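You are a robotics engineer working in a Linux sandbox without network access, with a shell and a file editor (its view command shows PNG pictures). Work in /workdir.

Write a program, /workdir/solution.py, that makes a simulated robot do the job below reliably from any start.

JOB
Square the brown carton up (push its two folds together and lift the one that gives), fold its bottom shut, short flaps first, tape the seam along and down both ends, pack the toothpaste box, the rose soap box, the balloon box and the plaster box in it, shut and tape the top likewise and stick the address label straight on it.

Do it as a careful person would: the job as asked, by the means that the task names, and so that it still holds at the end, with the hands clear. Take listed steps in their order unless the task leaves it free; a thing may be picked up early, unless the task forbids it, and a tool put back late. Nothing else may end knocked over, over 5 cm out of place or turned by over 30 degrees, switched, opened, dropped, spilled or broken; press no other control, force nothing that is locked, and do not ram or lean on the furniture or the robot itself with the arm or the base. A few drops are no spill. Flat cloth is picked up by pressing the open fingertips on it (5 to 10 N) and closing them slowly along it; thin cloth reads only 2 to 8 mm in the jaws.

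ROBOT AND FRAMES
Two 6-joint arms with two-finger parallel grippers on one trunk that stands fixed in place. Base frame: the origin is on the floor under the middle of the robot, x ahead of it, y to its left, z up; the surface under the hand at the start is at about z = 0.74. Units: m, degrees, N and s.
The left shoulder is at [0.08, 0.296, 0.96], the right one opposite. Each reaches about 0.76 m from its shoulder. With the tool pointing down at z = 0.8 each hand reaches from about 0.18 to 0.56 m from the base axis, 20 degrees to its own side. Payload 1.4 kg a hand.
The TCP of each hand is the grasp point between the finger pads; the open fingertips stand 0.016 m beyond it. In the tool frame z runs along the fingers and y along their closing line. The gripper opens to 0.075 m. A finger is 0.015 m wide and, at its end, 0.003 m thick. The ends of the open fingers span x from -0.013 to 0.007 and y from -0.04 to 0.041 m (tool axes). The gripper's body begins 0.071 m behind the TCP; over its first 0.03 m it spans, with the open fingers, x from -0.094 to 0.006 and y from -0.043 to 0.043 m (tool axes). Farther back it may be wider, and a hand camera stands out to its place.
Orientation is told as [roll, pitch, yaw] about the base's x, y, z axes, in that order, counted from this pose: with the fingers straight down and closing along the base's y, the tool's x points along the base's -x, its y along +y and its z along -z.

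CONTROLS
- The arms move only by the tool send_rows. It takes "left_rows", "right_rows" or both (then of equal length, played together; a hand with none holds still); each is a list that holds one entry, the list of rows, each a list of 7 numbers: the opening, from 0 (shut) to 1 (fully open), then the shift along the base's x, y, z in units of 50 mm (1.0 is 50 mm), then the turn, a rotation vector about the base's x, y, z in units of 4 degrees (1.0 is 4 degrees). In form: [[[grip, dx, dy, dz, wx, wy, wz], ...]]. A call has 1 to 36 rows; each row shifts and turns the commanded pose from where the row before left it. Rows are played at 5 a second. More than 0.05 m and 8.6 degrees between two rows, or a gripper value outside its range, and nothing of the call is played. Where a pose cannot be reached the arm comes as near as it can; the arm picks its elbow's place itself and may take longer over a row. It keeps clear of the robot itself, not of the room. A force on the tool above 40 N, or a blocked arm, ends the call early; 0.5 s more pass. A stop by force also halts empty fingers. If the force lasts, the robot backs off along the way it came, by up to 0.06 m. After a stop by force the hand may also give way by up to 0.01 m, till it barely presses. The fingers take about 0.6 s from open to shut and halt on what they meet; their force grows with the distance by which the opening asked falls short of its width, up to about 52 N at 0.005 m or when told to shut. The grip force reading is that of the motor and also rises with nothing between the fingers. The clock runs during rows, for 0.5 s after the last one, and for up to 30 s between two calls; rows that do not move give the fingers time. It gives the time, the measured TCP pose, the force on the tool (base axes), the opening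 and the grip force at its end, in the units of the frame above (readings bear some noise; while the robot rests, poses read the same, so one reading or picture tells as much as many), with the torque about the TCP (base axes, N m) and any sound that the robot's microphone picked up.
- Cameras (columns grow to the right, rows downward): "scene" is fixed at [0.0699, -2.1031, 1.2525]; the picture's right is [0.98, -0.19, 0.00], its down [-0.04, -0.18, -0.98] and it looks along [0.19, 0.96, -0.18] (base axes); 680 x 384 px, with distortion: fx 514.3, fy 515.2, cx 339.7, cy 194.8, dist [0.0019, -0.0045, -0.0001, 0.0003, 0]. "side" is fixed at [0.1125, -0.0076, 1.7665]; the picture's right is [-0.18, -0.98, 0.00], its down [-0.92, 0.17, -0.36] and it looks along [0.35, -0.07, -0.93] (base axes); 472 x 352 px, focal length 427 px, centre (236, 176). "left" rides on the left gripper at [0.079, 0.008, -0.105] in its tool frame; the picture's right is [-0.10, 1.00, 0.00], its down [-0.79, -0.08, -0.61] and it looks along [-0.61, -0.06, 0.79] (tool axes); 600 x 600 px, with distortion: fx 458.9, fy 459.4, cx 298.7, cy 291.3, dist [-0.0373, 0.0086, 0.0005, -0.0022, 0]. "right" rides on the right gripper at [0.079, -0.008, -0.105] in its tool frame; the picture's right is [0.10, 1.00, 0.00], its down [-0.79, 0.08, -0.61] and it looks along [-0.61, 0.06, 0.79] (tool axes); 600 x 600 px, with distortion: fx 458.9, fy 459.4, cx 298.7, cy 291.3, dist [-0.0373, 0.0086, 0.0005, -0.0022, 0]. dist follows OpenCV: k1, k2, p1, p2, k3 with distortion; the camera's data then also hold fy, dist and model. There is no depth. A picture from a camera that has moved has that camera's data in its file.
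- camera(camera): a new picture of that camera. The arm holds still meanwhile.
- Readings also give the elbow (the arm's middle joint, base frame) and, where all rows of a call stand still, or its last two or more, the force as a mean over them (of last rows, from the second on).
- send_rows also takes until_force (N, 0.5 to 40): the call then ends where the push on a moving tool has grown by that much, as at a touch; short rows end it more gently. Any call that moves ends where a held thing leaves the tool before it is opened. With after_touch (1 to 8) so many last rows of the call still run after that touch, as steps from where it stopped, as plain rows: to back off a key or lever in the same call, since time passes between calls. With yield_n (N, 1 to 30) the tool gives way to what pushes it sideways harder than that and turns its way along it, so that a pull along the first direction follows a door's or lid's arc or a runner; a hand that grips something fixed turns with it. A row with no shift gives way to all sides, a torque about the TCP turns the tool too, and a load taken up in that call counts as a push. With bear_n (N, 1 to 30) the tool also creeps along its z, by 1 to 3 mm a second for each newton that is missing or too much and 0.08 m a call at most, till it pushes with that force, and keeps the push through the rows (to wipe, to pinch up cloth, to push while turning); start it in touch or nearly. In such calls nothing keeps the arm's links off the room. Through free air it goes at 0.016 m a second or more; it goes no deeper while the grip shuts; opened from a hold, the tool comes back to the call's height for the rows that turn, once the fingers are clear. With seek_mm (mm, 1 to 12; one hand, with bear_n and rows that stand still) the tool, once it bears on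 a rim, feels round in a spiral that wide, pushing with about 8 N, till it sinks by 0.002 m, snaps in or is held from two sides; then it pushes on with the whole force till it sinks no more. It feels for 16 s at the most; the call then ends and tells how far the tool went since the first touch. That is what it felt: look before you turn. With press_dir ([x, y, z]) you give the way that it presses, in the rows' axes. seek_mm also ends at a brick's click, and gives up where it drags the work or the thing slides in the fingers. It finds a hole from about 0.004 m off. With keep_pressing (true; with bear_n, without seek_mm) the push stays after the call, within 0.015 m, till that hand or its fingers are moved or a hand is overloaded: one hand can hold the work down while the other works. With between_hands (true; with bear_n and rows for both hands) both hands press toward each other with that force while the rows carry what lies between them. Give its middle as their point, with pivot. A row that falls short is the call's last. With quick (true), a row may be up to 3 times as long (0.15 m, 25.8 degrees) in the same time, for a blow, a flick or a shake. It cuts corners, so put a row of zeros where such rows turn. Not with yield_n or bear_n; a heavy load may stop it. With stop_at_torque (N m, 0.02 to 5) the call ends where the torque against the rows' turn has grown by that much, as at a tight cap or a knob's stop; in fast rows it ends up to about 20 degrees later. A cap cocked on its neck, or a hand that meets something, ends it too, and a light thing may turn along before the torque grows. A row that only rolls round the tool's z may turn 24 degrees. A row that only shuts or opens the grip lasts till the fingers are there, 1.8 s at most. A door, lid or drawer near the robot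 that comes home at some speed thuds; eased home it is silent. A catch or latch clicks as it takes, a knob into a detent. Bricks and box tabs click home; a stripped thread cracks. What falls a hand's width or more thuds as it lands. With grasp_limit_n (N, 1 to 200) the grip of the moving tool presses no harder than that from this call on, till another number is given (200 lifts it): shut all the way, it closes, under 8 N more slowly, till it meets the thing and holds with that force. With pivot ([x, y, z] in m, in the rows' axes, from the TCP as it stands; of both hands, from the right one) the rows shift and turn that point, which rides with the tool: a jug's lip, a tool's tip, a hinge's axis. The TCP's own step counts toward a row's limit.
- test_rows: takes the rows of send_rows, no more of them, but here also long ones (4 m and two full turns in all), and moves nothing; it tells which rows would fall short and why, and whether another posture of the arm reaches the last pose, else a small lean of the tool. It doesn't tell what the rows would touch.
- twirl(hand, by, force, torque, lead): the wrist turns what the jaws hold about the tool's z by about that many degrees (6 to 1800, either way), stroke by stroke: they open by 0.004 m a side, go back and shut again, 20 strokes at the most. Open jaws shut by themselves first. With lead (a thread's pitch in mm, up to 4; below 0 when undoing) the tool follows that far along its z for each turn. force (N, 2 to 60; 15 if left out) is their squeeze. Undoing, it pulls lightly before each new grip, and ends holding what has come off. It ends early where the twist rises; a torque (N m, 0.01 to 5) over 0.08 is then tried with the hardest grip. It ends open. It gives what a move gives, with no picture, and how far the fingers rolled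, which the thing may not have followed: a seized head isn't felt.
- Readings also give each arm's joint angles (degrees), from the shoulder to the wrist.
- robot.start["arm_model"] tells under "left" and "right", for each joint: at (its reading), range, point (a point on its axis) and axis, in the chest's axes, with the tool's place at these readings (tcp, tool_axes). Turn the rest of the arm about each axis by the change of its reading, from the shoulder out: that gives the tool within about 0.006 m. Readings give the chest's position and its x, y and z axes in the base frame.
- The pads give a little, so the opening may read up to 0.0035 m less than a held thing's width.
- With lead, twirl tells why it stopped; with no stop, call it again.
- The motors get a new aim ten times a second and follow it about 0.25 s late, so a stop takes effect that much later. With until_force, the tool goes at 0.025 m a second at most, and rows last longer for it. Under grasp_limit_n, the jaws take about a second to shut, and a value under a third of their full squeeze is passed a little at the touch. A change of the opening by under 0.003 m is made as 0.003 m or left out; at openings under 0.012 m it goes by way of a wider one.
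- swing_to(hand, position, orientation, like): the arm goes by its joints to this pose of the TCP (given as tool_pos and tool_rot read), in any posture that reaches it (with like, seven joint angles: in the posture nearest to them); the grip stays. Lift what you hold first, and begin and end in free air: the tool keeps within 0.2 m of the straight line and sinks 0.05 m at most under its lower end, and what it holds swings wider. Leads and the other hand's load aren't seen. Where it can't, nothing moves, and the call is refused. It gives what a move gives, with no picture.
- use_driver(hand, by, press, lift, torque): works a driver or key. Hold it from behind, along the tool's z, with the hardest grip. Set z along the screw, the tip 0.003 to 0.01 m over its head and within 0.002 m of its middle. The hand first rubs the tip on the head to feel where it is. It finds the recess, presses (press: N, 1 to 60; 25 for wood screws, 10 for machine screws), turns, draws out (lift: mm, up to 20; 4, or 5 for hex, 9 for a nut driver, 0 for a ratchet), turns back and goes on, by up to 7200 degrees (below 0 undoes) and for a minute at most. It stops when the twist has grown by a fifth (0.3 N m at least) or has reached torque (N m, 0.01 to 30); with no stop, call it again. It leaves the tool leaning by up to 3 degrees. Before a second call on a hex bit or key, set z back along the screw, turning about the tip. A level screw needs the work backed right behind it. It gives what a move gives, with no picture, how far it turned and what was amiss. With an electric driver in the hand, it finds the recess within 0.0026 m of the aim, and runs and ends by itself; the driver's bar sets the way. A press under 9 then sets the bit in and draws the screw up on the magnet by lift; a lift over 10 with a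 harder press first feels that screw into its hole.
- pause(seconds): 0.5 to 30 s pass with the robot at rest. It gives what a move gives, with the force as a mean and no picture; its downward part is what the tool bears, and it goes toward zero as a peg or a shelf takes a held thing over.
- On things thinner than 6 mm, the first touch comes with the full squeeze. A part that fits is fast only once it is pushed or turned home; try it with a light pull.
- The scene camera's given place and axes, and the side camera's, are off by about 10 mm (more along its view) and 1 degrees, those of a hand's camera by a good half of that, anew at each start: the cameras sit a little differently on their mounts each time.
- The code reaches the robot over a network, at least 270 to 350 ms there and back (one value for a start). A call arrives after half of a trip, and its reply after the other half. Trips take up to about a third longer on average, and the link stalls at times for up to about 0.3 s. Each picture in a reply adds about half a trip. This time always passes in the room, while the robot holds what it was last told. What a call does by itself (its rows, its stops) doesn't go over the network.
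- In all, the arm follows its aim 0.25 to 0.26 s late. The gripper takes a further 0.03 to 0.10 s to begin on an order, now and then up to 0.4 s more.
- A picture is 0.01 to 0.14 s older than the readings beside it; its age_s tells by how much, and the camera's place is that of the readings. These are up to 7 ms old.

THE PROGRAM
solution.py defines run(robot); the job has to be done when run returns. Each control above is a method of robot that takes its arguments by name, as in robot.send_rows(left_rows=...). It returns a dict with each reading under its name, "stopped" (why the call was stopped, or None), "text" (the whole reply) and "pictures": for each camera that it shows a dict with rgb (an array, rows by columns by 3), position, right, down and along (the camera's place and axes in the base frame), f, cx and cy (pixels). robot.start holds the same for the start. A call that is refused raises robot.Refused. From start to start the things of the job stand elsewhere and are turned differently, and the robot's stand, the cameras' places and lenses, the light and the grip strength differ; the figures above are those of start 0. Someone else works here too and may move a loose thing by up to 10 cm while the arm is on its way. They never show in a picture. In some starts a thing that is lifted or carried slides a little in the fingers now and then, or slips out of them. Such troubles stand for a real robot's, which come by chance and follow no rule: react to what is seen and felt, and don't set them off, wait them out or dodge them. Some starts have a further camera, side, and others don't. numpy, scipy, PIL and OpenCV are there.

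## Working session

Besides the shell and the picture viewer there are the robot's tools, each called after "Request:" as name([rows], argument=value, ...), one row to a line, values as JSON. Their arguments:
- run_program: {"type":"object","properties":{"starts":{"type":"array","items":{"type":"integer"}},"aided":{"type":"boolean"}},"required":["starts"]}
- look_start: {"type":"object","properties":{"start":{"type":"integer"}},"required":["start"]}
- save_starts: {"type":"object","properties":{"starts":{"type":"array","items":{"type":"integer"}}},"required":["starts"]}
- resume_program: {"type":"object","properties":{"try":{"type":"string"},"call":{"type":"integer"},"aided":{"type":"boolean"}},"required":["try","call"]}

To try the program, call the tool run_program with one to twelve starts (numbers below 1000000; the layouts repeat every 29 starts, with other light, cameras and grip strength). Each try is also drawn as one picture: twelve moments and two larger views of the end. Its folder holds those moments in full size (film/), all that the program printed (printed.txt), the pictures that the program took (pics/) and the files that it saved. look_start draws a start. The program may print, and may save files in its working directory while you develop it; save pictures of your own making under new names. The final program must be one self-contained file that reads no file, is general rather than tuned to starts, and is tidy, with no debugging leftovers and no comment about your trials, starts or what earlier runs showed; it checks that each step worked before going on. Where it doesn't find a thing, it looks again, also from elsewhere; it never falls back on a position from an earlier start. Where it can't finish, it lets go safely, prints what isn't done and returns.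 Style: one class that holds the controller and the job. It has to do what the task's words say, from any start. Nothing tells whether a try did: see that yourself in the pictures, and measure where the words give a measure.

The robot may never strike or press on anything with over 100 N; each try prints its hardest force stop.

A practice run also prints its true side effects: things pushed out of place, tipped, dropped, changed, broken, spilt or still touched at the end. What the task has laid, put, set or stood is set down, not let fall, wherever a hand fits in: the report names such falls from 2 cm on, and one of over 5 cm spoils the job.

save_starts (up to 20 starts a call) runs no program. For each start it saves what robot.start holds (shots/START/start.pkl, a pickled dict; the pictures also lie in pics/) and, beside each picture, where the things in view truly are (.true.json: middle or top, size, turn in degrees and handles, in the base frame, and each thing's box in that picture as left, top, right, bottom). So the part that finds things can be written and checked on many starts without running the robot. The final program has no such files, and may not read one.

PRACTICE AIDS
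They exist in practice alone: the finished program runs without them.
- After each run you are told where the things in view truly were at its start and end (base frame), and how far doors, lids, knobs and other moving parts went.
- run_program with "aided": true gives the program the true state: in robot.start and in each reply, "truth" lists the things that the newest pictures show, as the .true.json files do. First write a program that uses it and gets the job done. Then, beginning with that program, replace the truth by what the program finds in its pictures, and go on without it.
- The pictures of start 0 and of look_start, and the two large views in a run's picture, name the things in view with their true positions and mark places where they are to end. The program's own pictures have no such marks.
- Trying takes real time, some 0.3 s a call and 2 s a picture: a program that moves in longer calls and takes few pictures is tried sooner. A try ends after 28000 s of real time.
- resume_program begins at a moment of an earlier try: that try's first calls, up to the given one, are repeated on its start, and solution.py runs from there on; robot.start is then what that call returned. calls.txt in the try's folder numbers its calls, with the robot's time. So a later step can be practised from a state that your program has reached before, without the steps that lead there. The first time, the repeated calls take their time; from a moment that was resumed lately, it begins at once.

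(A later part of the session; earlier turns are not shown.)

Request:
run_program(starts=[15,16,17,18,36,39,9,11], aided=true)

```text
start 15: the program ran to its end; ended at 1543 s after 670 calls; force stops 0; side effects: none; picture: runs/090_start15/film.png
truly, at the start (base frame, m): brown carton middle [0.437, 0.085, 0.742], turned -92.0 degrees; toothpaste box middle [0.37, 0.298, 0.756], turned -88.0 degrees; brown carton inside top [0.392, 0.087, 0.828], turned -92.0 degrees; rose soap box middle [0.462, 0.295, 0.755], turned -83.0 degrees; balloon box middle [0.615, 0.505, 0.758], turned -173.0 degrees; plaster box middle [0.4, -0.263, 0.753], turned -94.0 degrees; address label middle [0.577, 0.325, 0.815], turned -71.0 degrees; brown carton back bottom flap middle [0.337, -0.081, 0.752], turned to 0.0 degrees (shut 90.0, open 0.0); brown carton front bottom flap middle [0.343, 0.089, 0.742], turned to 0.0 degrees (shut 90.0, open 0.0); brown carton back wall middle [0.431, -0.084, 0.752], turned to 178.0 degrees (shut 90.0, open 0.0); brown carton left bottom flap middle [0.348, 0.124, 0.749], turned to 0.0 degrees (shut 90.0, open 0.0); brown carton left wall middle [0.438, 0.12, 0.749], turned to 2.0 degrees (shut 90.0, open 0.0); label feeder middle [0.601, 0.334, 0.777], turned -71.0 degrees; brown carton back top flap middle [0.525, -0.088, 0.752], turned to 0.0 degrees (shut 90.0, open 0.0); brown carton left top flap middle [0.528, 0.117, 0.749], turned to 0.0 degrees (shut 90.0, open 0.0); brown carton front top flap middle [0.531, 0.082, 0.742], turned to 0.0 degrees (shut 90.0, open 0.0)
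truly, at the end (base frame, m): brown carton middle [0.563, -0.104, 0.792], turned -87.0 degrees; address label middle [0.441, -0.106, 0.845], turned -178.0 degrees; brown carton right top flap middle [0.48, -0.187, 0.839], turned to 90.0 degrees (shut 90.0, open 0.0); brown carton right wall middle [0.482, -0.23, 0.792], turned to 89.8 degrees (shut 90.0, open 0.0); blue tape gun middle [0.529, -0.392, 0.769], turned 5.0 degrees; brown carton back top flap middle [0.433, -0.11, 0.843], turned to 90.3 degrees (shut 90.0, open 0.0); label feeder middle [0.601, 0.334, 0.777], turned -71.0 degrees; brown carton back wall middle [0.39, -0.112, 0.792], turned to 90.2 degrees (shut 90.0, open 0.0); brown carton front top flap middle [0.52, -0.106, 0.843], turned to 90.2 degrees (shut 90.0, open 0.0)
truly, parts that move: brown carton back bottom flap turns from 90 (shut) to 0 (open) degrees: 0 at the start, -10.4 to 90.3 on the way, 90 at the end; brown carton front bottom flap turns from 90 (shut) to 0 (open) degrees: 0 at the start, 0 to 90.3 on the way, 90 at the end; brown carton back wall turns from 90 (shut) to 0 (open) degrees: 178 at the start, 45 to 178 on the way, 90.2 at the end; brown carton left bottom flap turns from 90 (shut) to 0 (open) degrees: 0 at the start, 0 to 130.1 on the way, 89.7 at the end; brown carton left wall turns from 90 (shut) to 0 (open) degrees: 2 at the start, 2 to 135 on the way, 89.8 at the end; brown carton back top flap turns from 90 (shut) to 0 (open) degrees: 0 at the start, -2.4 to 90.3 on the way, 90.3 at the end; brown carton left top flap turns from 90 (shut) to 0 (open) degrees: 0 at the start, 0 to 131 on the way, 90 at the end; brown carton front top flap turns from 90 (shut) to 0 (open) degrees: 0 at the start, -1.5 to 90.3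 on the way, 90.2 at the end
done

start 16: the program ran to its end; ended at 728 s after 311 calls; force stops 0; side effects: none; picture: runs/090_start16/film.png
truly, at the start (base frame, m): brown carton middle [0.462, -0.055, 0.742], turned -78.0 degrees; toothpaste box middle [0.29, 0.231, 0.756], turned -101.0 degrees; brown carton inside top [0.419, -0.064, 0.828], turned -78.0 degrees; rose soap box middle [0.281, 0.093, 0.755], turned -126.0 degrees; balloon box middle [0.396, 0.215, 0.758], turned 3.0 degrees; plaster box middle [0.312, -0.293, 0.753], turned -99.0 degrees; address label middle [0.498, 0.211, 0.815], turned -77.0 degrees; brown carton left bottom flap middle [0.367, -0.039, 0.749], turned to 0.0 degrees (shut 90.0, open 0.0); brown carton front bottom flap middle [0.371, -0.074, 0.742], turned to 0.0 degrees (shut 90.0, open 0.0); label feeder middle [0.524, 0.217, 0.777], turned -77.0 degrees; brown carton left wall middle [0.455, -0.021, 0.749], turned to 2.0 degrees (shut 90.0, open 0.0); brown carton back bottom flap middle [0.405, -0.24, 0.752], turned to 0.0 degrees (shut 90.0, open 0.0); brown carton right bottom flap middle [0.415, -0.274, 0.745], turned to -0.0 degrees (shut 90.0, open 0.0); brown carton back wall middle [0.496, -0.222, 0.752], turned to 178.0 degrees (shut 90.0, open 0.0); brown carton left top flap middle [0.544, -0.003, 0.749], turned to 0.0 degrees (shut 90.0, open 0.0); brown carton right wall middle [0.504, -0.256, 0.745], turned to 2.0 degrees (shut 90.0, open 0.0)
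truly, at the end (base frame, m): brown carton middle [0.375, -0.117, 0.876], turned -87.0 degrees; toothpaste box middle [0.29, 0.231, 0.756], turned -101.0 degrees; brown carton inside top [0.461, -0.112, 0.921], turned -87.0 degrees; rose soap box middle [0.284, 0.373, 0.755], turned -179.0 degrees; balloon box middle [0.433, 0.35, 0.758], turned 30.0 degrees; plaster box middle [0.283, -0.425, 0.753], turned 30.0 degrees; address label middle [0.498, 0.211, 0.815], turned -77.0 degrees; brown carton right wall middle [0.469, -0.234, 0.876], turned to 89.8 degrees (shut 90.0, open 0.0); brown carton right bottom flap middle [0.466, -0.191, 0.923], turned to 90.0 degrees (shut 90.0, open 0.0); brown carton front bottom flap middle [0.418, -0.115, 0.927], turned to 90.3 degrees (shut 90.0, open 0.0); brown carton right top flap middle [0.469, -0.234, 0.787], turned to -0.0 degrees (shut 90.0, open 0.0); brown carton back bottom flap middle [0.505, -0.11, 0.927], turned to 90.3 degrees (shut 90.0, open 0.0); label feeder middle [0.524, 0.217, 0.777], turned -77.0 degrees; brown carton front top flap middle [0.375, -0.117, 0.783], turned to 0.1 degrees (shut 90.0, open 0.0); brown carton back wall middle [0.548, -0.107, 0.876], turned to 90.2 degrees (shut 90.0, open 0.0); brown carton left bottom flap middle [0.457, -0.034, 0.923], turned to 90.0 degrees (shut 90.0, open 0.0)
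truly, parts that move: brown carton left bottom flap turns from 90 (shut) to 0 (open) degrees: 0 at the start, 0 to 129.2 on the way, 90 at the end; brown carton front bottom flap turns from 90 (shut) to 0 (open) degrees: 0 at the start, -0.5 to 90.3 on the way, 90.3 at the end; brown carton left wall turns from 90 (shut) to 0 (open) degrees: 2 at the start, 2 to 135 on the way, 89.8 at the end; brown carton back bottom flap turns from 90 (shut) to 0 (open) degrees: 0 at the start, -7 to 90.3 on the way, 90.3 at the end; brown carton right bottom flap turns from 90 (shut) to 0 (open) degrees: -0 at the start, -0.1 to 130.5 on the way, 90 at the end; brown carton back wall turns from 90 (shut) to 0 (open) degrees: 178 at the start, 45 to 178 on the way, 90.2 at the end; brown carton left top flap turns from 90 (shut) to 0 (open) degrees: 0 at the start, 0 to 0 on the way, -0 at the end; brown carton right wall turns from 90 (shut) to 0 (open) degrees: 2 at the start, 2 to 135 on the way, 89.8 at the end
gave up: tape the bottom

start 17: the program ran to its end; ended at 1494 s after 641 calls; force stops 0; side effects: none; picture: runs/090_start17/film.png
truly, at the start (base frame, m): brown carton middle [0.456, -0.032, 0.742], turned -106.0 degrees; toothpaste box middle [0.317, 0.279, 0.756], turned -104.0 degrees; brown carton inside top [0.413, -0.02, 0.828], turned -106.0 degrees; rose soap box middle [0.414, 0.171, 0.755], turned 90.0 degrees; balloon box middle [0.426, 0.287, 0.758], turned -98.0 degrees; plaster box middle [0.377, -0.353, 0.753], turned -103.0 degrees; address label middle [0.526, 0.276, 0.815], turned -82.0 degrees; label feeder middle [0.552, 0.28, 0.777], turned -82.0 degrees; brown carton back bottom flap middle [0.32, -0.171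, 0.752], turned to 0.0 degrees (shut 90.0, open 0.0); brown carton front bottom flap middle [0.366, -0.007, 0.742], turned to 0.0 degrees (shut 90.0, open 0.0); brown carton left bottom flap middle [0.379, 0.026, 0.749], turned to 0.0 degrees (shut 90.0, open 0.0); brown carton right bottom flap middle [0.314, -0.205, 0.745], turned to -0.0 degrees (shut 90.0, open 0.0); brown carton left wall middle [0.466, 0.002, 0.749], turned to 2.0 degrees (shut 90.0, open 0.0); brown carton back wall middle [0.41, -0.196, 0.752], turned to 178.0 degrees (shut 90.0, open 0.0); brown carton right wall middle [0.401, -0.23, 0.745], turned to 2.0 degrees (shut 90.0, open 0.0); brown carton left top flap middle [0.552, -0.023, 0.749], turned to 0.0 degrees (shut 90.0, open 0.0)
truly, at the end (base frame, m): brown carton middle [0.539, -0.093, 0.792], turned -86.0 degrees; address label middle [0.417, -0.103, 0.845], turned -176.0 degrees; blue tape gun middle [0.466, -0.444, 0.769], turned 13.0 degrees; brown carton right top flap middle [0.457, -0.178, 0.839], turned to 90.0 degrees (shut 90.0, open 0.0); brown carton right wall middle [0.46, -0.221, 0.792], turned to 89.2 degrees (shut 90.0, open 0.0); brown carton back top flap middle [0.409, -0.104, 0.843], turned to 90.3 degrees (shut 90.0, open 0.0); label feeder middle [0.552, 0.28, 0.777], turned -82.0 degrees; brown carton back wall middle [0.365, -0.107, 0.792], turned to 90.8 degrees (shut 90.0, open 0.0); brown carton front top flap middle [0.496, -0.096, 0.843], turned to 90.2 degrees (shut 90.0, open 0.0)
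truly, parts that move: brown carton back bottom flap turns from 90 (shut) to 0 (open) degrees: 0 at the start, -10.1 to 90.3 on the way, 90 at the end; brown carton front bottom flap turns from 90 (shut) to 0 (open) degrees: 0 at the start, -0.2 to 90.3 on the way, 90 at the end; brown carton left bottom flap turns from 90 (shut) to 0 (open) degrees: 0 at the start, 0 to 130.3 on the way, 89.7 at the end; brown carton right bottom flap turns from 90 (shut) to 0 (open) degrees: -0 at the start, -0.1 to 132.5 on the way, 89.7 at the end; brown carton left wall turns from 90 (shut) to 0 (open) degrees: 2 at the start, 2 to 135 on the way, 89.2 at the end; brown carton back wall turns from 90 (shut) to 0 (open) degrees: 178 at the start, 45 to 178 on the way, 90.8 at the end; brown carton right wall turns from 90 (shut) to 0 (open) degrees: 2 at the start, 2 to 135 on the way, 89.2 at the end; brown carton left top flap turns from 90 (shut) to 0 (open) degrees: 0 at the start, 0 to 133.1 on the way, 90 at the end
done

start 18: the program ran to its end; ended at 1501 s after 638 calls; force stops 0; side effects: none; picture: runs/090_start18/film.png
truly, at the start (base frame, m): brown carton middle [0.524, 0.096, 0.742], turned -111.0 degrees; toothpaste box middle [0.377, 0.254, 0.756], turned -104.0 degrees; brown carton inside top [0.483, 0.112, 0.828], turned -111.0 degrees; rose soap box middle [0.471, 0.326, 0.755], turned -89.0 degrees; balloon box middle [0.426, 0.517, 0.758], turned -173.0 degrees; plaster box middle [0.366, -0.268, 0.753], turned -85.0 degrees; address label middle [0.623, 0.345, 0.815], turned -94.0 degrees; brown carton back bottom flap middle [0.375, -0.029, 0.752], turned to 0.0 degrees (shut 90.0, open 0.0); brown carton right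 bottom flap middle [0.366, -0.063, 0.745], turned to -0.0 degrees (shut 90.0, open 0.0); brown carton left bottom flap middle [0.453, 0.161, 0.749], turned to 0.0 degrees (shut 90.0, open 0.0); brown carton front bottom flap middle [0.437, 0.13, 0.742], turned to 0.0 degrees (shut 90.0, open 0.0); brown carton back wall middle [0.462, -0.063, 0.752], turned to 178.0 degrees (shut 90.0, open 0.0); brown carton left wall middle [0.537, 0.128, 0.749], turned to 2.0 degrees (shut 90.0, open 0.0); brown carton back top flap middle [0.55, -0.097, 0.752], turned to 0.0 degrees (shut 90.0, open 0.0); label feeder middle [0.649, 0.344, 0.777], turned -94.0 degrees; brown carton left top flap middle [0.621, 0.096, 0.749], turned to 0.0 degrees (shut 90.0, open 0.0)
truly, at the end (base frame, m): address label middle [0.402, -0.108, 0.845], turned -177.0 degrees; brown carton right top flap middle [0.445, -0.186, 0.839], turned to 90.0 degrees (shut 90.0, open 0.0); brown carton right wall middle [0.448, -0.229, 0.792], turned to 89.2 degrees (shut 90.0, open 0.0); brown carton back top flap middle [0.397, -0.111, 0.843], turned to 90.3 degrees (shut 90.0, open 0.0); brown carton back wall middle [0.354, -0.113, 0.792], turned to 90.8 degrees (shut 90.0, open 0.0); blue tape gun middle [0.565, -0.332, 0.769], turned 2.0 degrees; brown carton front top flap middle [0.485, -0.104, 0.843], turned to 90.2 degrees (shut 90.0, open 0.0); label feeder middle [0.649, 0.344, 0.777], turned -94.0 degrees
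truly, parts that move: brown carton back bottom flap turns from 90 (shut) to 0 (open) degrees: 0 at the start, -7.6 to 90.3 on the way, 90 at the end; brown carton right bottom flap turns from 90 (shut) to 0 (open) degrees: -0 at the start, -0.1 to 134.8 on the way, 89.7 at the end; brown carton left bottom flap turns from 90 (shut) to 0 (open) degrees: 0 at the start, 0 to 127.6 on the way, 89.7 at the end; brown carton front bottom flap turns from 90 (shut) to 0 (open) degrees: 0 at the start, 0 to 90.3 on the way, 90 at the end; brown carton back wall turns from 90 (shut) to 0 (open) degrees: 178 at the start, 45 to 178 on the way, 90.8 at the end; brown carton left wall turns from 90 (shut) to 0 (open) degrees: 2 at the start, 2 to 135 on the way, 89.2 at the end; brown carton back top flap turns from 90 (shut) to 0 (open) degrees: 0 at the start, -2.6 to 90.3 on the way, 90.3 at the end; brown carton left top flap turns from 90 (shut) to 0 (open) degrees: 0 at the start, 0 to 128.3 on the way, 90 at the end
done

start 36: the program ran to its end; ended at 1535 s after 662 calls; force stops 0; side effects: none; picture: runs/090_start36/film.png
truly, at the start (base frame, m): toothpaste box middle [0.356, 0.324, 0.756], turned -120.0 degrees; brown carton inside top [0.458, 0.107, 0.828], turned -113.0 degrees; rose soap box middle [0.399, 0.479, 0.755], turned 108.0 degrees; balloon box middle [0.55, 0.483, 0.758], turned -98.0 degrees; plaster box middle [0.33, -0.27, 0.753], turned -87.0 degrees; address label middle [0.465, 0.331, 0.815], turned -98.0 degrees; brown carton back bottom flap middle [0.345, -0.029, 0.752], turned to 0.0 degrees (shut 90.0, open 0.0); brown carton right bottom flap middle [0.335, -0.063, 0.745], turned to -0.0 degrees (shut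 90.0, open 0.0); brown carton back wall middle [0.432, -0.066, 0.752], turned to 178.0 degrees (shut 90.0, open 0.0); brown carton right wall middle [0.418, -0.099, 0.745], turned to 2.0 degrees (shut 90.0, open 0.0); brown carton front bottom flap middle [0.412, 0.127, 0.742], turned to 0.0 degrees (shut 90.0, open 0.0); brown carton left bottom flap middle [0.43, 0.158, 0.749], turned to 0.0 degrees (shut 90.0, open 0.0); brown carton back top flap middle [0.518, -0.103, 0.752], turned to 0.0 degrees (shut 90.0, open 0.0); brown carton right top flap middle [0.5, -0.134, 0.745], turned to -0.0 degrees (shut 90.0, open 0.0); brown carton left wall middle [0.512, 0.122, 0.749], turned to 2.0 degrees (shut 90.0, open 0.0); brown carton front top flap middle [0.585, 0.053, 0.742], turned to 0.0 degrees (shut 90.0, open 0.0)
truly, at the end (base frame, m): address label middle [0.437, -0.054, 0.845], turned -175.0 degrees; label feeder middle [0.491, 0.327, 0.777], turned -98.0 degrees; blue tape gun middle [0.516, -0.289, 0.769], turned 10.0 degrees; brown carton right top flap middle [0.481, -0.129, 0.839], turned to 90.0 degrees (shut 90.0, open 0.0); brown carton right wall middle [0.484, -0.172, 0.792], turned to 89.8 degrees (shut 90.0, open 0.0); brown carton back top flap middle [0.431, -0.055, 0.843], turned to 90.2 degrees (shut 90.0, open 0.0)
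truly, parts that move: brown carton back bottom flap turns from 90 (shut) to 0 (open) degrees: 0 at the start, -7.1 to 90.3 on the way, 90 at the end; brown carton right bottom flap turns from 90 (shut) to 0 (open) degrees: -0 at the start, -0.1 to 131.3 on the way, 89.7 at the end; brown carton back wall turns from 90 (shut) to 0 (open) degrees: 178 at the start, 45 to 178 on the way, 90.2 at the end; brown carton right wall turns from 90 (shut) to 0 (open) degrees: 2 at the start, 2 to 135 on the way, 89.8 at the end; brown carton front bottom flap turns from 90 (shut) to 0 (open) degrees: 0 at the start, -1.4 to 90.3 on the way, 90 at the end; brown carton left bottom flap turns from 90 (shut) to 0 (open) degrees: 0 at the start, 0 to 127.5 on the way, 89.7 at the end; brown carton back top flap turns from 90 (shut) to 0 (open) degrees: 0 at the start, -3.1 to 90.3 on the way, 90.2 at the end; brown carton right top flap turns from 90 (shut) to 0 (open) degrees: -0 at the start, -0 to 105.9 on the way, 90 at the end
done

start 39: the program ran to its end; ended at 1499 s after 637 calls; force stops 0; side effects: none; picture: runs/090_start39/film.png
truly, at the start (base frame, m): brown carton middle [0.483, 0.148, 0.742], turned -85.0 degrees; toothpaste box middle [0.41, 0.369, 0.756], turned 103.0 degrees; brown carton inside top [0.438, 0.144, 0.828], turned -85.0 degrees; rose soap box middle [0.519, 0.344, 0.755], turned -51.0 degrees; balloon box middle [0.436, 0.506, 0.758], turned -56.0 degrees; plaster box middle [0.471, -0.193, 0.753], turned -78.0 degrees; address label middle [0.651, 0.356, 0.815], turned -95.0 degrees; brown carton back bottom flap middle [0.404, -0.029, 0.752], turned to 0.0 degrees (shut 90.0, open 0.0); brown carton right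 bottom flap middle [0.411, -0.064, 0.745], turned to -0.0 degrees (shut 90.0, open 0.0); brown carton front bottom flap middle [0.389, 0.14, 0.742], turned to 0.0 degrees (shut 90.0, open 0.0); brown carton left bottom flap middle [0.39, 0.175, 0.749], turned to 0.0 degrees (shut 90.0, open 0.0); brown carton back wall middle [0.497, -0.021, 0.752], turned to 178.0 degrees (shut 90.0, open 0.0); brown carton right wall middle [0.5, -0.056, 0.745], turned to 2.0 degrees (shut 90.0, open 0.0); brown carton left wall middle [0.48, 0.183, 0.749], turned to 2.0 degrees (shut 90.0, open 0.0); brown carton back top flap middle [0.591, -0.013, 0.752], turned to 0.0 degrees (shut 90.0, open 0.0); brown carton right top flap middle [0.59, -0.048, 0.745], turned to -0.0 degrees (shut 90.0, open 0.0)
truly, at the end (base frame, m): brown carton middle [0.517, -0.078, 0.792], turned -85.0 degrees; address label middle [0.388, -0.091, 0.845], turned -176.0 degrees; brown carton right top flap middle [0.437, -0.165, 0.839], turned to 90.0 degrees (shut 90.0, open 0.0); brown carton right wall middle [0.441, -0.208, 0.792], turned to 89.6 degrees (shut 90.0, open 0.0); brown carton back top flap middle [0.387, -0.091, 0.843], turned to 90.2 degrees (shut 90.0, open 0.0); blue tape gun middle [0.538, -0.291, 0.769], turned -4.0 degrees; brown carton back wall middle [0.344, -0.094, 0.792], turned to 90.4 degrees (shut 90.0, open 0.0); label feeder middle [0.677, 0.354, 0.777], turned -95.0 degrees; brown carton front top flap middle [0.474, -0.082, 0.843], turned to 90.2 degrees (shut 90.0, open 0.0)
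truly, parts that move: brown carton back bottom flap turns from 90 (shut) to 0 (open) degrees: 0 at the start, -9 to 90.3 on the way, 90 at the end; brown carton right bottom flap turns from 90 (shut) to 0 (open) degrees: -0 at the start, -0.1 to 133.1 on the way, 89.7 at the end; brown carton front bottom flap turns from 90 (shut) to 0 (open) degrees: 0 at the start, -0.5 to 90.3 on the way, 90 at the end; brown carton left bottom flap turns from 90 (shut) to 0 (open) degrees: 0 at the start, 0 to 128.8 on the way, 89.7 at the end; brown carton back wall turns from 90 (shut) to 0 (open) degrees: 178 at the start, 45 to 178 on the way, 90.4 at the end; brown carton right wall turns from 90 (shut) to 0 (open) degrees: 2 at the start, 2 to 135 on the way, 89.6 at the end; brown carton left wall turns from 90 (shut) to 0 (open) degrees: 2 at the start, 2 to 135 on the way, 89.6 at the end; brown carton back top flap turns from 90 (shut) to 0 (open) degrees: 0 at the start, -3 to 90.3 on the way, 90.2 at the end
done

start 9: the program ran to its end; ended at 1588 s after 712 calls; force stops 0; side effects: none; picture: runs/090_start9/film.png
truly, at the start (base frame, m): brown carton middle [0.435, 0.044, 0.742], turned -76.0 degrees; toothpaste box middle [0.382, 0.448, 0.756], turned 45.0 degrees; brown carton inside top [0.391, 0.033, 0.828], turned -76.0 degrees; rose soap box middle [0.476, 0.243, 0.755], turned -157.0 degrees; balloon box middle [0.502, 0.429, 0.758], turned 176.0 degrees; plaster box middle [0.443, -0.361, 0.753], turned -83.0 degrees; address label middle [0.603, 0.273, 0.815], turned -94.0 degrees; brown carton front bottom flap middle [0.344, 0.021, 0.742], turned to 0.0 degrees (shut 90.0, open 0.0); brown carton back bottom flap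 middle [0.386, -0.144, 0.752], turned to 0.0 degrees (shut 90.0, open 0.0); brown carton left bottom flap middle [0.339, 0.056, 0.749], turned to 0.0 degrees (shut 90.0, open 0.0); brown carton right bottom flap middle [0.399, -0.177, 0.745], turned to -0.0 degrees (shut 90.0, open 0.0); brown carton left wall middle [0.426, 0.078, 0.749], turned to 2.0 degrees (shut 90.0, open 0.0); brown carton back wall middle [0.477, -0.12, 0.752], turned to 178.0 degrees (shut 90.0, open 0.0); brown carton right wall middle [0.486, -0.155, 0.745], turned to 2.0 degrees (shut 90.0, open 0.0); brown carton front top flap middle [0.525, 0.068, 0.742], turned to 0.0 degrees (shut 90.0, open 0.0); brown carton left top flap middle [0.513, 0.101, 0.749], turned to 0.0 degrees (shut 90.0, open 0.0)
truly, at the end (base frame, m): brown carton middle [0.55, -0.107, 0.792], turned -88.0 degrees; address label middle [0.42, -0.11, 0.845], turned -178.0 degrees; brown carton right top flap middle [0.466, -0.19, 0.839], turned to 90.0 degrees (shut 90.0, open 0.0); brown carton right wall middle [0.468, -0.233, 0.792], turned to 89.2 degrees (shut 90.0, open 0.0); blue tape gun middle [0.538, -0.379, 0.769], turned 30.0 degrees; brown carton back top flap middle [0.42, -0.114, 0.843], turned to 90.3 degrees (shut 90.0, open 0.0); brown carton back wall middle [0.377, -0.116, 0.792], turned to 90.8 degrees (shut 90.0, open 0.0); brown carton front top flap middle [0.507, -0.108, 0.843], turned to 90.2 degrees (shut 90.0, open 0.0); label feeder middle [0.629, 0.271, 0.777], turned -94.0 degrees
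truly, parts that move: brown carton front bottom flap turns from 90 (shut) to 0 (open) degrees: 0 at the start, -3.7 to 90.3 on the way, 90 at the end; brown carton back bottom flap turns from 90 (shut) to 0 (open) degrees: 0 at the start, -7 to 90.3 on the way, 90 at the end; brown carton left bottom flap turns from 90 (shut) to 0 (open) degrees: 0 at the start, 0 to 129.7 on the way, 89.7 at the end; brown carton right bottom flap turns from 90 (shut) to 0 (open) degrees: -0 at the start, -0.1 to 130.6 on the way, 89.7 at the end; brown carton left wall turns from 90 (shut) to 0 (open) degrees: 2 at the start, 2 to 135 on the way, 89.2 at the end; brown carton back wall turns from 90 (shut) to 0 (open) degrees: 178 at the start, 45 to 178 on the way, 90.8 at the end; brown carton right wall turns from 90 (shut) to 0 (open) degrees: 2 at the start, 2 to 135 on the way, 89.2 at the end; brown carton front top flap turns from 90 (shut) to 0 (open) degrees: 0 at the start, -1.6 to 90.3 on the way, 90.2 at the end
done

start 11: the program ran to its end; ended at 789 s after 308 calls; force stops 1, the hardest at 40 N; side effects: sa gun on the floor; picture: runs/090_start11/film.png
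truly, at the start (base frame, m): brown carton middle [0.471, 0.157, 0.742], turned -72.0 degrees; toothpaste box middle [0.441, 0.538, 0.756], turned -126.0 degrees; brown carton inside top [0.428, 0.143, 0.828], turned -72.0 degrees; rose soap box middle [0.527, 0.372, 0.755], turned -98.0 degrees; balloon box middle [0.685, 0.5, 0.758], turned 23.0 degrees; plaster box middle [0.529, -0.199, 0.753], turned -103.0 degrees; address label middle [0.694, 0.359, 0.815], turned -114.0 degrees; brown carton back bottom flap middle [0.433, -0.034, 0.752], turned to 0.0 degrees (shut 90.0, open 0.0); brown carton right bottom flap middle [0.448, -0.066, 0.745], turned to -0.0 degrees (shut 90.0, open 0.0); brown carton front bottom flap middle [0.382, 0.128, 0.742], turned to 0.0 degrees (shut 90.0, open 0.0); brown carton left bottom flap middle [0.375, 0.163, 0.749], turned to 0.0 degrees (shut 90.0, open 0.0); brown carton left wall middle [0.46, 0.19, 0.749], turned to 2.0 degrees (shut 90.0, open 0.0); brown carton left top flap middle [0.546, 0.217, 0.749], turned to 0.0 degrees (shut 90.0, open 0.0); brown carton back wall middle [0.523, -0.005, 0.752], turned to 178.0 degrees (shut 90.0, open 0.0); brown carton right wall middle [0.534, -0.039, 0.745], turned to 2.0 degrees (shut 90.0, open 0.0); brown carton front top flap middle [0.56, 0.185, 0.742], turned to 0.0 degrees (shut 90.0, open 0.0)
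truly, at the end (base frame, m): brown carton middle [0.412, -0.139, 0.876], turned -56.0 degrees; toothpaste box middle [0.441, 0.538, 0.756], turned -126.0 degrees; brown carton inside top [0.483, -0.09, 0.921], turned -56.0 degrees; rose soap box middle [0.527, 0.372, 0.755], turned -98.0 degrees; balloon box middle [0.685, 0.5, 0.758], turned 23.0 degrees; plaster box middle [0.389, -0.324, 0.753], turned 90.0 degrees; address label middle [0.694, 0.359, 0.815], turned -114.0 degrees; brown carton front bottom flap middle [0.44, -0.119, 0.953], turned to 53.2 degrees (shut 90.0, open 0.0); brown carton right bottom flap middle [0.53, -0.157, 0.924], turned to 88.6 degrees (shut 90.0, open 0.0); brown carton right wall middle [0.553, -0.193, 0.876], turned to 88.0 degrees (shut 90.0, open 0.0); brown carton front top flap middle [0.412, -0.138, 0.783], turned to 1.4 degrees (shut 90.0, open 0.0); brown carton right top flap middle [0.553, -0.194, 0.787], turned to -0.0 degrees (shut 90.0, open 0.0); brown carton back bottom flap middle [0.534, -0.063, 0.959], turned to 42.7 degrees (shut 90.0, open 0.0); brown carton left bottom flap middle [0.44, -0.028, 0.924], turned to 88.9 degrees (shut 90.0, open 0.0)
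truly, parts that move: brown carton back bottom flap turns from 90 (shut) to 0 (open) degrees: 0 at the start, -7.4 to 88.3 on the way, 42.7 at the end; brown carton right bottom flap turns from 90 (shut) to 0 (open) degrees: -0 at the start, -0.1 to 131.7 on the way, 88.6 at the end; brown carton front bottom flap turns from 90 (shut) to 0 (open) degrees: 0 at the start, -0.5 to 90.3 on the way, 53.2 at the end; brown carton left bottom flap turns from 90 (shut) to 0 (open) degrees: 0 at the start, 0 to 127.2 on the way, 88.9 at the end; brown carton left wall turns from 90 (shut) to 0 (open) degrees: 2 at the start, 2 to 135 on the way, 87.8 at the end; brown carton left top flap turns from 90 (shut) to 0 (open) degrees: 0 at the start, 0 to 0.1 on the way, 0.1 at the end; brown carton back wall turns from 90 (shut) to 0 (open) degrees: 178 at the start, 45 to 178 on the way, 92.2 at the end; brown carton right wall turns from 90 (shut) to 0 (open) degrees: 2 at the start, 2 to 135 on the way, 88 at the end
gave up: tape the bottom
```

```bash
cd /workdir && cat runs/090_start16/log.txt | cut -c1-200 | sed -n '/== 4/,$p'; echo ------; cat runs/090_start11/log.txt | cut -c1-200 | sed -n '/== 4/,$p'
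```

```text
== 4 fold the bottom shut #147 t362
   #151 carton [405 -75] -2 err [-8  1]0.0 sd 0.3 0.1 n 625 ev 1.00
     form -1 [-2 -1  0 -1] bbf:-1 fbf:0 ftf:1 lbf:0 rbf:-0 rtf:-0 rw:91
   #154 carton [406 -72] -2 err [-7  4]0.2 sd 1.4 0.1 n 149 ev 1.00
   #154 confirm carton 0.98 149.0 [1 3] 0.2
   #163 carton [ 454 -111] -2 err [-7 -1]-0.1 sd 0.3 0.1 n 468 ev 1.00
     form -1 [-2 -1  0  0] bbf:-1 fbf:-0 ftf:1 lbf:0 rbf:-0 rtf:-0 rw:91
   #167 carton [ 452 -111] -2 err [-9 -1]-0.3 sd 0.9 0.1 n 164 ev 1.00
   #167 confirm carton 1.00 164.0 [-2  0] -0.2
   #171 shorts l tip[488 -31 895] F[ 0 -2  3] w0 r tip[ 480 -191  893] F[1 2 2] w0 bbf:-1 fbf:-0 lbf:129 ltf:-0 rbf:130 rtf:-0
   #176 bridge l tip[485 -40 914] F[ 1 -1  0] w0 r tip[447 -59 915] F[0 0 3] w0 bbf:-1 fbf:-0 ftf:0 lbf:107 ltf:-0 rbf:103
   #180 lean l tip[495 -29 961] F[1 1 9] w3 r tip[447 -57 917] F[-2  0  1] w0 bbf:44 fbf:-0 ftf:-0 lbf:99 ltf:-0 rbf:103
   #185 near l tip[474 -25 960] F[1 2 7] w32 r tip[417 -74 923] F[ 0  3 18] w0 bbf:47 fbf:90 ftf:6 lbf:90 ltf:-0 rbf:90
   #187 far l tip[461 -23 928] F[ 0  0 16] w56 r tip[417 -74 922] F[ 0  4 18] w0 bbf:85 fbf:90 ftf:6 lbf:90 ltf:-0 rbf:90
   #194 carton [ 448 -108] 3 err [-9  0]0.0 sd 0.3 0.1 n 354 ev 1.00
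   #194 carton [ 449 -108] 4 err [-8  1]0.6 sd 0.4 0.2 n 150 ev 0.96
   #194 carton [ 449 -108] 4 err [-8  1]0.6 sd 0.4 0.2 n 175 ev 0.97
   #194 carton [ 449 -108] 4 err [-8  1]0.6 sd 0.4 0.2 n 177 ev 0.97
   #194 carton [ 447 -108] 3 err [-10   0]-0.4 sd 0.3 0.2 n 243 ev 0.99
   #194 carton [ 448 -108] 3 err [-9  0]0.0 sd 0.3 0.1 n 354 ev 1.00
   #194 carton [ 448 -108] 4 err [-9  1]0.2 sd 0.3 0.2 n 245 ev 0.99
     form 0 [47 87 51 87] bbf:47 fbf:52 lbf:88 ltf:-0 rbf:87 rtf:-0 rw:90
== 5 tape the bottom #194 t482
   #196 tape gun [ 342 -540] 40 err [-8  1]0.2 sd 0.3 0.2 n 148 ev 0.88
   #200 carton [ 450 -106] 4 err [-7  2]0.2 sd 0.3 0.1 n 447 ev 1.00
   #200 carton [ 450 -106] 3 err [-7  2]0.2 sd 0.3 0.2 n 273 ev 0.86
   #200 carton [ 450 -106] 3 err [-7  2]0.1 sd 0.3 0.1 n 285 ev 0.95
   #200 carton [ 450 -106] 4 err [-7  2]0.3 sd 0.3 0.1 n 354 ev 0.97
   #200 carton [ 450 -106] 3 err [-7  2]0.1 sd 0.3 0.1 n 377 ev 0.98
   #200 carton [ 450 -106] 4 err [-7  2]0.2 sd 0.3 0.1 n 451 ev 1.00
   #200 carton [ 450 -106] 4 err [-7  2]0.3 sd 0.3 0.1 n 386 ev 0.99
     form 0 [47 87 51 86] bbf:47 fbf:52 ftf:1 lbf:88 ltf:-0 rbf:87 rw:90
   #203 tape gun [ 340 -540] 40 err [-10   1]0.4 sd 0.3 0.2 n 34 ev 1.00
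   #203 confirm tape gun 0.99 34.0 [-1  0] 0.1
   #210 carton [ 449 -106] 3 err [-8  3]0.2 sd 0.5 0.2 n 194 ev 1.00
   #210 gauge [-5 -2  1] [-3.9 -4.3 -1.4] sd [1.5 2.6 1.2] [0.7 0.5 0.7] 99
   #213 astride l tip[ 446 -127  923] F[-1  1 20] w68 r tip[ 484 -336 1166] F[ 0  0 -4] w22 bbf:90 fbf:90 ftf:1 lbf:90 rbf:90
   #215 cross 78 [ 0. 33. 30.  0.] 19
   #216 roll [-160  -50] miss [2 1 5] [ 0  0 -3] true [  -9 -150  -41] C[-10   3]0.2
   #218 roll [-136  -50] miss [ 2 -1  5] [ 0 -7 -1] rip true [  -8 -136  -43] C[-10   3]0.2
   #220 roll [-136   -6] miss [ 6 10 12] [ 1 -4 -2] rip, rip true [-11 -81  14] C[-10   3]0.2
   #222 roll [-112   28] miss [-4  3  4] [-2 -1 -6] true [ -15 -101   34] C[-10   3]0.2
   #224 roll [-112   28] miss [-1  3  4] [-1  0 -5] true [-11 -99  34] C[-10   3]0.2
   #226 roll [-112   12] miss [-8 -1 -4] [0 1 4] true [ -17 -102   12] C[-10   3]0.2
   #228 roll [-70  12] miss [ 1  1 -4] [-2 -2  5] rip true [ -7 -62  12] C[-10   3]0.2
   #230 roll [-70  12] miss [-3 -3 -8] [-1  0  9] true [-14 -61  12] C[-10   3]0.2
   #234 roll [-35  12] miss [ 4  4 -2] [ 0 -2  7] rip, rip true [ -8 -24  12] C[-11   3]0.4
   #236 roll [ 0 12] miss [1 2 1] [-1 -2  5] rip, rip true [-12   7  11] C[-10   3]0.4
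   #238 roll [45 12] miss [1 4 2] [ 0 -3  3] rip, rip true [-12  51  11] C[-10   3]0.2
   #240 roll [90 12] miss [2 4 3] [1 2 4] rip, rip true [-14  94  12] C[-10   2]0.9
   #243 roll [150 -12] miss [-1  1  3] [-2 -4 -4] true [-17 152 -14] C[-10   5]0.2
   #246 carton [ 450 -110] 3 err [-8  0]-0.4 sd 1.0 0.2 n 156 ev 1.00
   #246 gauge [ 6 -3 -1] [ 0.2  1.9 -1. ] sd [1.2 2.  1.3] [1.3 0.7 1.1] 34
   #249 roll [148 -17] miss [-4  1  2] [-2 -4 -3] true [ -9 153 -24] C[-9  0]-0.4
   #251 roll [142 -17] miss [-1  0  0] [ 3  6 -5] true [ -7 147 -27] C[-9  0]-0.4
   #253 roll [136 -17] miss [-6 -7  3] [ 0  6 -4] rip true [-11 138 -24] C[-9  0]-0.4
   #255 roll [136 -36] miss [-2 -8  4] [ 1  8 -4] rip true [ -5 136 -40] C[-9  0]-0.4
   #257 roll [136 -60] miss [  2 -10   9] [ 0 10 -3] true [ -3 137 -60] C[-9  0]-0.4
   #259 roll [160 -50] miss [ 6 -1 -1] [-1 -5 -3] true [  2 165 -59] C[-9  0]-0.4
   #263 roll [190 100] miss [29  1 -1] [ 1  3 -4] snap true [ 20 205  92] C[-11   2]-0.4
   STOP #266 stopped in row 9 (right hand): the held thing left the tool; the commanded pose is now the measured one
Trying to tape the bottom: stopped in row 9 (right hand): the held thing left the tool; the commanded pose is now the measured one.
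     play:539<play:1867<travel:629<bring:642<put:999 #266
   #278 tape gun [ 614 -591] 100 err ? sd 0.4 0.3 n 226 ev 0.94
   #278 tape gun [ 637 -525] 107 err ? sd 1.4 0.9 n 37 ev 0.40
   #280 tape gun [ 614 -590] 100 err [-8  2]-0.1 sd 0.4 0.2 n 111 ev 0.89
Trying to tape the bottom: there is no way to set the tape gun aside.
     plan:1028<take:967<stow:1031<carry_gun:1047<tape_seam:1568 #280
   #291 tape gun [ 612 -592] 100 err [-10   0]-0.2 sd 0.5 0.4 n 106 ev 0.94
Trying to tape the bottom: there is no way to set the tape gun aside.
     plan:1028<take:967<stow:1031<carry_gun:1047<tape_seam:1568 #291
   #302 tape gun [ 612 -590] 100 err [-10   2]-0.2 sd 0.6 0.4 n 115 ev 0.93
Trying to tape the bottom: there is no way to set the tape gun aside.
     plan:1028<take:967<stow:1031<carry_gun:1047<tape_seam:1568 #302
gave up: tape the bottom
------
== 4 fold the bottom shut #127 t327
   #131 carton [460 -84] 3 err [-10   0]-0.1 sd 0.2 0.1 n 508 ev 1.00
     form 3 [-2  0 -1  0] bbf:-2 fbf:0 ftf:1 lbf:0 ltf:-0 rbf:-0 rw:88
   #134 carton [460 -84] 3 err [-11   0]-0.4 sd 1.3 0.1 n 115 ev 1.00
   #134 confirm carton 1.00 114.77895247781065 [-1  0] -0.3
   #143 carton [ 460 -106] -1 err [-9 -3]-0.5 sd 0.3 0.1 n 408 ev 1.00
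     form 2 [-2 -1 -1  0] bbf:-1 fbf:-0 ftf:1 lbf:0 ltf:0 rbf:-0 rw:88
   #147 carton [ 459 -106] -1 err [-10  -3]-0.5 sd 1.7 0.2 n 153 ev 1.00
   #147 confirm carton 1.00 153.0 [0 0] -0.0
   #151 shorts l tip[493 -27 895] F[ 0 -1  3] w0 r tip[ 489 -188  894] F[-1  1  3] w0 bbf:-1 fbf:-0 lbf:127 ltf:0 rbf:132 rtf:-0
   #156 bridge l tip[491 -36 916] F[-1  0  1] w0 r tip[451 -55 914] F[0 0 1] w0 bbf:-1 fbf:-0 ftf:0 lbf:104 ltf:0 rbf:106
   #160 lean l tip[504 -22 962] F[0 4 9] w3 r tip[451 -54 915] F[0 0 2] w0 bbf:45 fbf:-0 ftf:0 lbf:100 ltf:0 rbf:105
   #165 near l tip[479 -20 957] F[2 2 5] w32 r tip[422 -70 923] F[ 0  3 21] w0 bbf:53 btf:-3 fbf:90 lbf:90 ltf:0 rbf:90
   #167 far l tip[466 -15 927] F[ 0  0 14] w56 r tip[422 -70 923] F[ 0  3 19] w0 bbf:88 btf:-4 fbf:90 lbf:90 ltf:0 rbf:90
   #174 carton [ 456 -102] 2 err [-11   0]-0.2 sd 0.2 0.1 n 436 ev 1.00
   #174 carton [ 457 -105] 2 err [-9 -2]-0.1 sd 0.4 0.2 n 130 ev 0.78
   #174 carton [ 456 -103] 3 err [-10  -1]0.9 sd 0.3 0.3 n 170 ev 0.86
   #174 carton [ 456 -103] 2 err [-10   0]0.1 sd 0.3 0.2 n 219 ev 0.91
   #174 carton [ 456 -102] 2 err [-10   0]-0.3 sd 0.3 0.1 n 315 ev 0.95
   #174 carton [ 456 -102] 2 err [-11   0]-0.2 sd 0.2 0.1 n 436 ev 1.00
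   #174 carton [ 456 -102] 2 err [-10   0]-0.2 sd 0.3 0.1 n 326 ev 0.97
     form 1 [49 86 53 86] bbf:50 fbf:53 ftf:2 lbf:88 ltf:0 rbf:88 rw:89
== 5 tape the bottom #174 t448
   #176 tape gun [ 405 -497] 40 err [-12  -3]-0.5 sd 0.4 0.3 n 98 ev 0.84
   #180 carton [ 456 -102] 2 err [-10   0]-0.3 sd 0.3 0.1 n 286 ev 0.99
   #180 carton [ 456 -102] 2 err [-11   0]-0.1 sd 0.4 0.1 n 213 ev 0.73
   #180 carton [ 456 -102] 2 err [-11   0]-0.1 sd 0.3 0.1 n 237 ev 0.77
   #180 carton [ 457 -102] 1 err [-9  0]-0.7 sd 0.4 0.2 n 201 ev 0.92
   #180 carton [ 456 -102] 2 err [-11   0]-0.2 sd 0.3 0.1 n 289 ev 0.99
   #180 carton [ 456 -102] 2 err [-10   0]-0.3 sd 0.3 0.1 n 288 ev 0.99
   #180 carton [ 457 -102] 2 err [-10   0]-0.5 sd 0.3 0.2 n 298 ev 0.98
     form 1 [48 85 52 86] bbf:50 fbf:53 ftf:2 lbf:88 rbf:88 rtf:-0 rw:89
   #183 tape gun [ 403 -500] 40 err [-14  -6]-1.3 sd 0.3 0.3 n 14 ev 1.00
   #183 confirm tape gun 0.98 0.0 [-2 -3] -0.7
   STOP #188 stopped in row 31 (right hand): the held thing left the tool; the commanded pose is now the measured one
Trying to tape the bottom: stopped in row 31 (right hand): the held thing left the tool; the commanded pose is now the measured one.
     play:539<play:1867<travel:629<lay_strip:1506<tape_seam:1577 #188
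   #200 tape gun [398 108] -8 err ? sd 6.6 4.1 n 18 ev 0.86
   #200 tape gun [644 184] -106 err ? sd 4.0 4.8 n 29 ev 0.45
   #202 tape gun [642 190] -121 err ? sd 4.0 4.8 n 26 ev 0.61
   #202 tape gun [617 255] -116 err ? sd 7.5 6.1 n 5 ev 1.00
   #204 tape gun [438 123] -114 err ? sd 5.8 5.6 n 15 ev 0.75
   #204 tape gun [399 153] -4 err ? sd 3.2 3.2 n 28 ev 1.00
   #206 tape gun [551 -83] -57 err ? sd 2.8 2.4 n 42 ev 0.76
   #206 tape gun [ 417 -192] 75 err ? sd 2.3 0.5 n 33 ev 0.54
   #208 tape gun [557 -91] -57 err ? sd 3.6 2.5 n 38 ev 0.70
   #208 tape gun [ 391 -195] 86 err ? sd 4.0 1.4 n 25 ev 0.38
   #210 tape gun [452 -83] 127 err ? sd 2.0 2.5 n 35 ev 0.85
   #210 tape gun [ 391 -197] 86 err ? sd 3.2 1.1 n 22 ev 0.56
   #212 tape gun [602 -65] -7 err ? sd 4.0 5.0 n 28 ev 0.79
   #212 tape gun [608 -61] 12 err ? sd 4.6 5.5 n 25 ev 0.71
Trying to find the tape gun: the tape gun is not to be seen.
   #216 tape gun [ 329 -424] -124 err ? sd 3.6 1.9 n 8 ev 0.75
   #216 tape gun [ 389 -217] 88 err ? sd 1.3 0.6 n 35 ev 0.43
   #218 tape gun [796 207] -38 err ? sd 6.5 5.3 n 22 ev 1.00
   #218 tape gun [512  44] 96 err ? sd 19.6 9.8 n 0 ev 1.00
   #220 tape gun [652 167] -162 err ? sd 7.3 7.9 n 7 ev 0.90
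   #220 tape gun [612 -58] -91 err ? sd 9.5 5.9 n 6 ev 0.24
   #222 tape gun [451 -88] -103 err ? sd 9.5 8.3 n 3 ev 0.73
   #222 tape gun [434 -69] -89 err ? sd 5.0 5.6 n 13 ev 0.76
   #224 tape gun [467  -7] 43 err ? sd 4.2 3.1 n 18 ev 0.58
   #224 tape gun [486  -3] 117 err ? sd 5.4 8.5 n 11 ev 0.69
   #226 tape gun [507 -10] 18 err ? sd 1.9 2.1 n 42 ev 0.69
   #226 tape gun [498  -5] -15 err ? sd 2.6 3.3 n 31 ev 0.82
   #228 tape gun [523 -48] 61 err ? sd 1.6 2.3 n 48 ev 0.61
   #228 tape gun [507 -41] 62 err ? sd 1.7 2.8 n 41 ev 0.66
Trying to tape the bottom: the tape gun is not to be seen.
     find:827<carry_gun:1039<tape_seam:1568<guarded:1917<<lambda>:1925 #228
   #241 tape gun [415 -70] -44 err ? sd 5.0 5.2 n 18 ev 0.83
   #241 tape gun [502 -85] -159 err ? sd 3.9 4.0 n 9 ev 0.99
   #243 tape gun [415 -70] -44 err ? sd 5.0 5.2 n 18 ev 0.83
   #243 tape gun [428 -65] -57 err ? sd 2.1 2.9 n 28 ev 1.00
   #245 tape gun [ 423 -108] 0 err ? sd 4.0 5.7 n 17 ev 1.00
   #245 tape gun [486 -91] -100 err ? sd 4.3 5.3 n 10 ev 0.46
   #247 tape gun [ 631 -163] -49 err ? sd 4.5 3.0 n 32 ev 0.47
   #247 tape gun [ 628 -159] -22 err ? sd 3.4 3.3 n 36 ev 0.64
   #249 tape gun [444 -19] 73 err ? sd 3.5 4.1 n 13 ev 0.72
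   #249 tape gun [457 -28] 133 err ? sd 4.0 4.3 n 17 ev 0.95
   #251 tape gun [426 -18] 18 err ? sd 2.9 3.9 n 16 ev 0.90
   #251 tape gun [492  11] 164 err ? sd 4.2 3.6 n 14 ev 0.82
   #253 tape gun [412  17] -8 err ? sd 2.8 3.5 n 12 ev 0.83
   #253 tape gun [484   3] 164 err ? sd 3.9 4.2 n 12 ev 0.79
Trying to find the tape gun: the tape gun is not to be seen.
   #257 tape gun [ 776 -102] -8 err ? sd 20.0 10.0 n 0 ev 0.26
   #257 tape gun [ 742 -171] -1 err ? sd 5.5 5.0 n 11 ev 0.36
   #259 tape gun [397 -88] -69 err ? sd 3.2 4.8 n 11 ev 0.25
   #259 tape gun [419 -78] -156 err ? sd 18.4 7.7 n 7 ev 0.23
   #261 tape gun [361 -98] -4 err ? sd 9.7 9.4 n 6 ev 0.60
   #261 tape gun [409 -65] -130 err ? sd 8.8 7.3 n 5 ev 0.17
   #263 tape gun [418 -58] -133 err ? sd 2.6 3.3 n 10 ev 0.50
   #263 tape gun [381 -89] 22 err ? sd 2.8 4.2 n 17 ev 0.81
   #265 tape gun [448 -11] 151 err ? sd 2.5 3.6 n 26 ev 0.78
   #265 tape gun [ 411 -214] 80 err ? sd 1.3 0.5 n 27 ev 0.65
   #267 tape gun [ 437 -124] -152 err ? sd 1.9 2.5 n 41 ev 0.71
   #267 tape gun [ 394 -235] 82 err ? sd 1.6 0.6 n 21 ev 0.57
   #269 tape gun [485 -35] 59 err ? sd 1.9 2.3 n 35 ev 0.72
   #269 tape gun [502 -30] 92 err ? sd 2.3 2.2 n 30 ev 0.71
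Trying to tape the bottom: there is no way to set the tape gun aside.
     plan:1028<take:967<stow:1031<carry_gun:1047<tape_seam:1568 #269
   #280 tape gun [472 -47] 58 err ? sd 3.5 4.4 n 9 ev 1.00
   #280 tape gun [527 -64] 68 err ? sd 5.6 5.1 n 6 ev 1.00
   #282 tape gun [483 -30] 60 err ? sd 3.5 4.6 n 32 ev 0.71
   #282 tape gun [513 -25] 109 err ? sd 1.6 2.3 n 40 ev 0.61
   #284 tape gun [482 -30] 60 err ? sd 3.2 4.5 n 33 ev 0.61
   #284 tape gun [395 -23] 80 err ? sd 1.8 2.6 n 25 ev 0.62
   #286 tape gun [392 -18] 7 err ? sd 1.6 1.8 n 16 ev 0.91
   #289 tape gun [377 -18] 9 err ? sd 1.2 2.3 n 15 ev 0.65
   #289 confirm tape gun 0.63 0.0 [-15  -1] 1.8
   #291 tape gun [379 -31] 12 err ? sd 1.7 2.4 n 18 ev 0.80
   #293 tape gun [371 -34] 6 err ? sd 1.3 1.9 n 14 ev 0.48
   #293 confirm tape gun 0.51 0.0 [-7 -3] -5.3
   #295 tape gun [378 -37] 13 err ? sd 3.5 4.7 n 9 ev 0.88
   #295 tape gun [473 -63] 53 err ? sd 1.8 2.9 n 22 ev 1.00
   #297 tape gun [376 -32] 9 err ? sd 4.0 5.0 n 13 ev 0.85
   #297 tape gun [438 -69] 55 err ? sd 1.5 2.0 n 29 ev 0.87
   STOP #299 stopped in row 24 (right hand): the force on the tool passed its limit at 40 N (the readings are from after the stop); t
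Trying to tape the bottom: stopped in row 24 (right hand): the force on the tool passed its limit at 40 N (the readings are from after the stop); the commanded pose is now the measured one.
     play:539<play:1867<travel:629<bring:642<take:969 #299
gave up: tape the bottom
```

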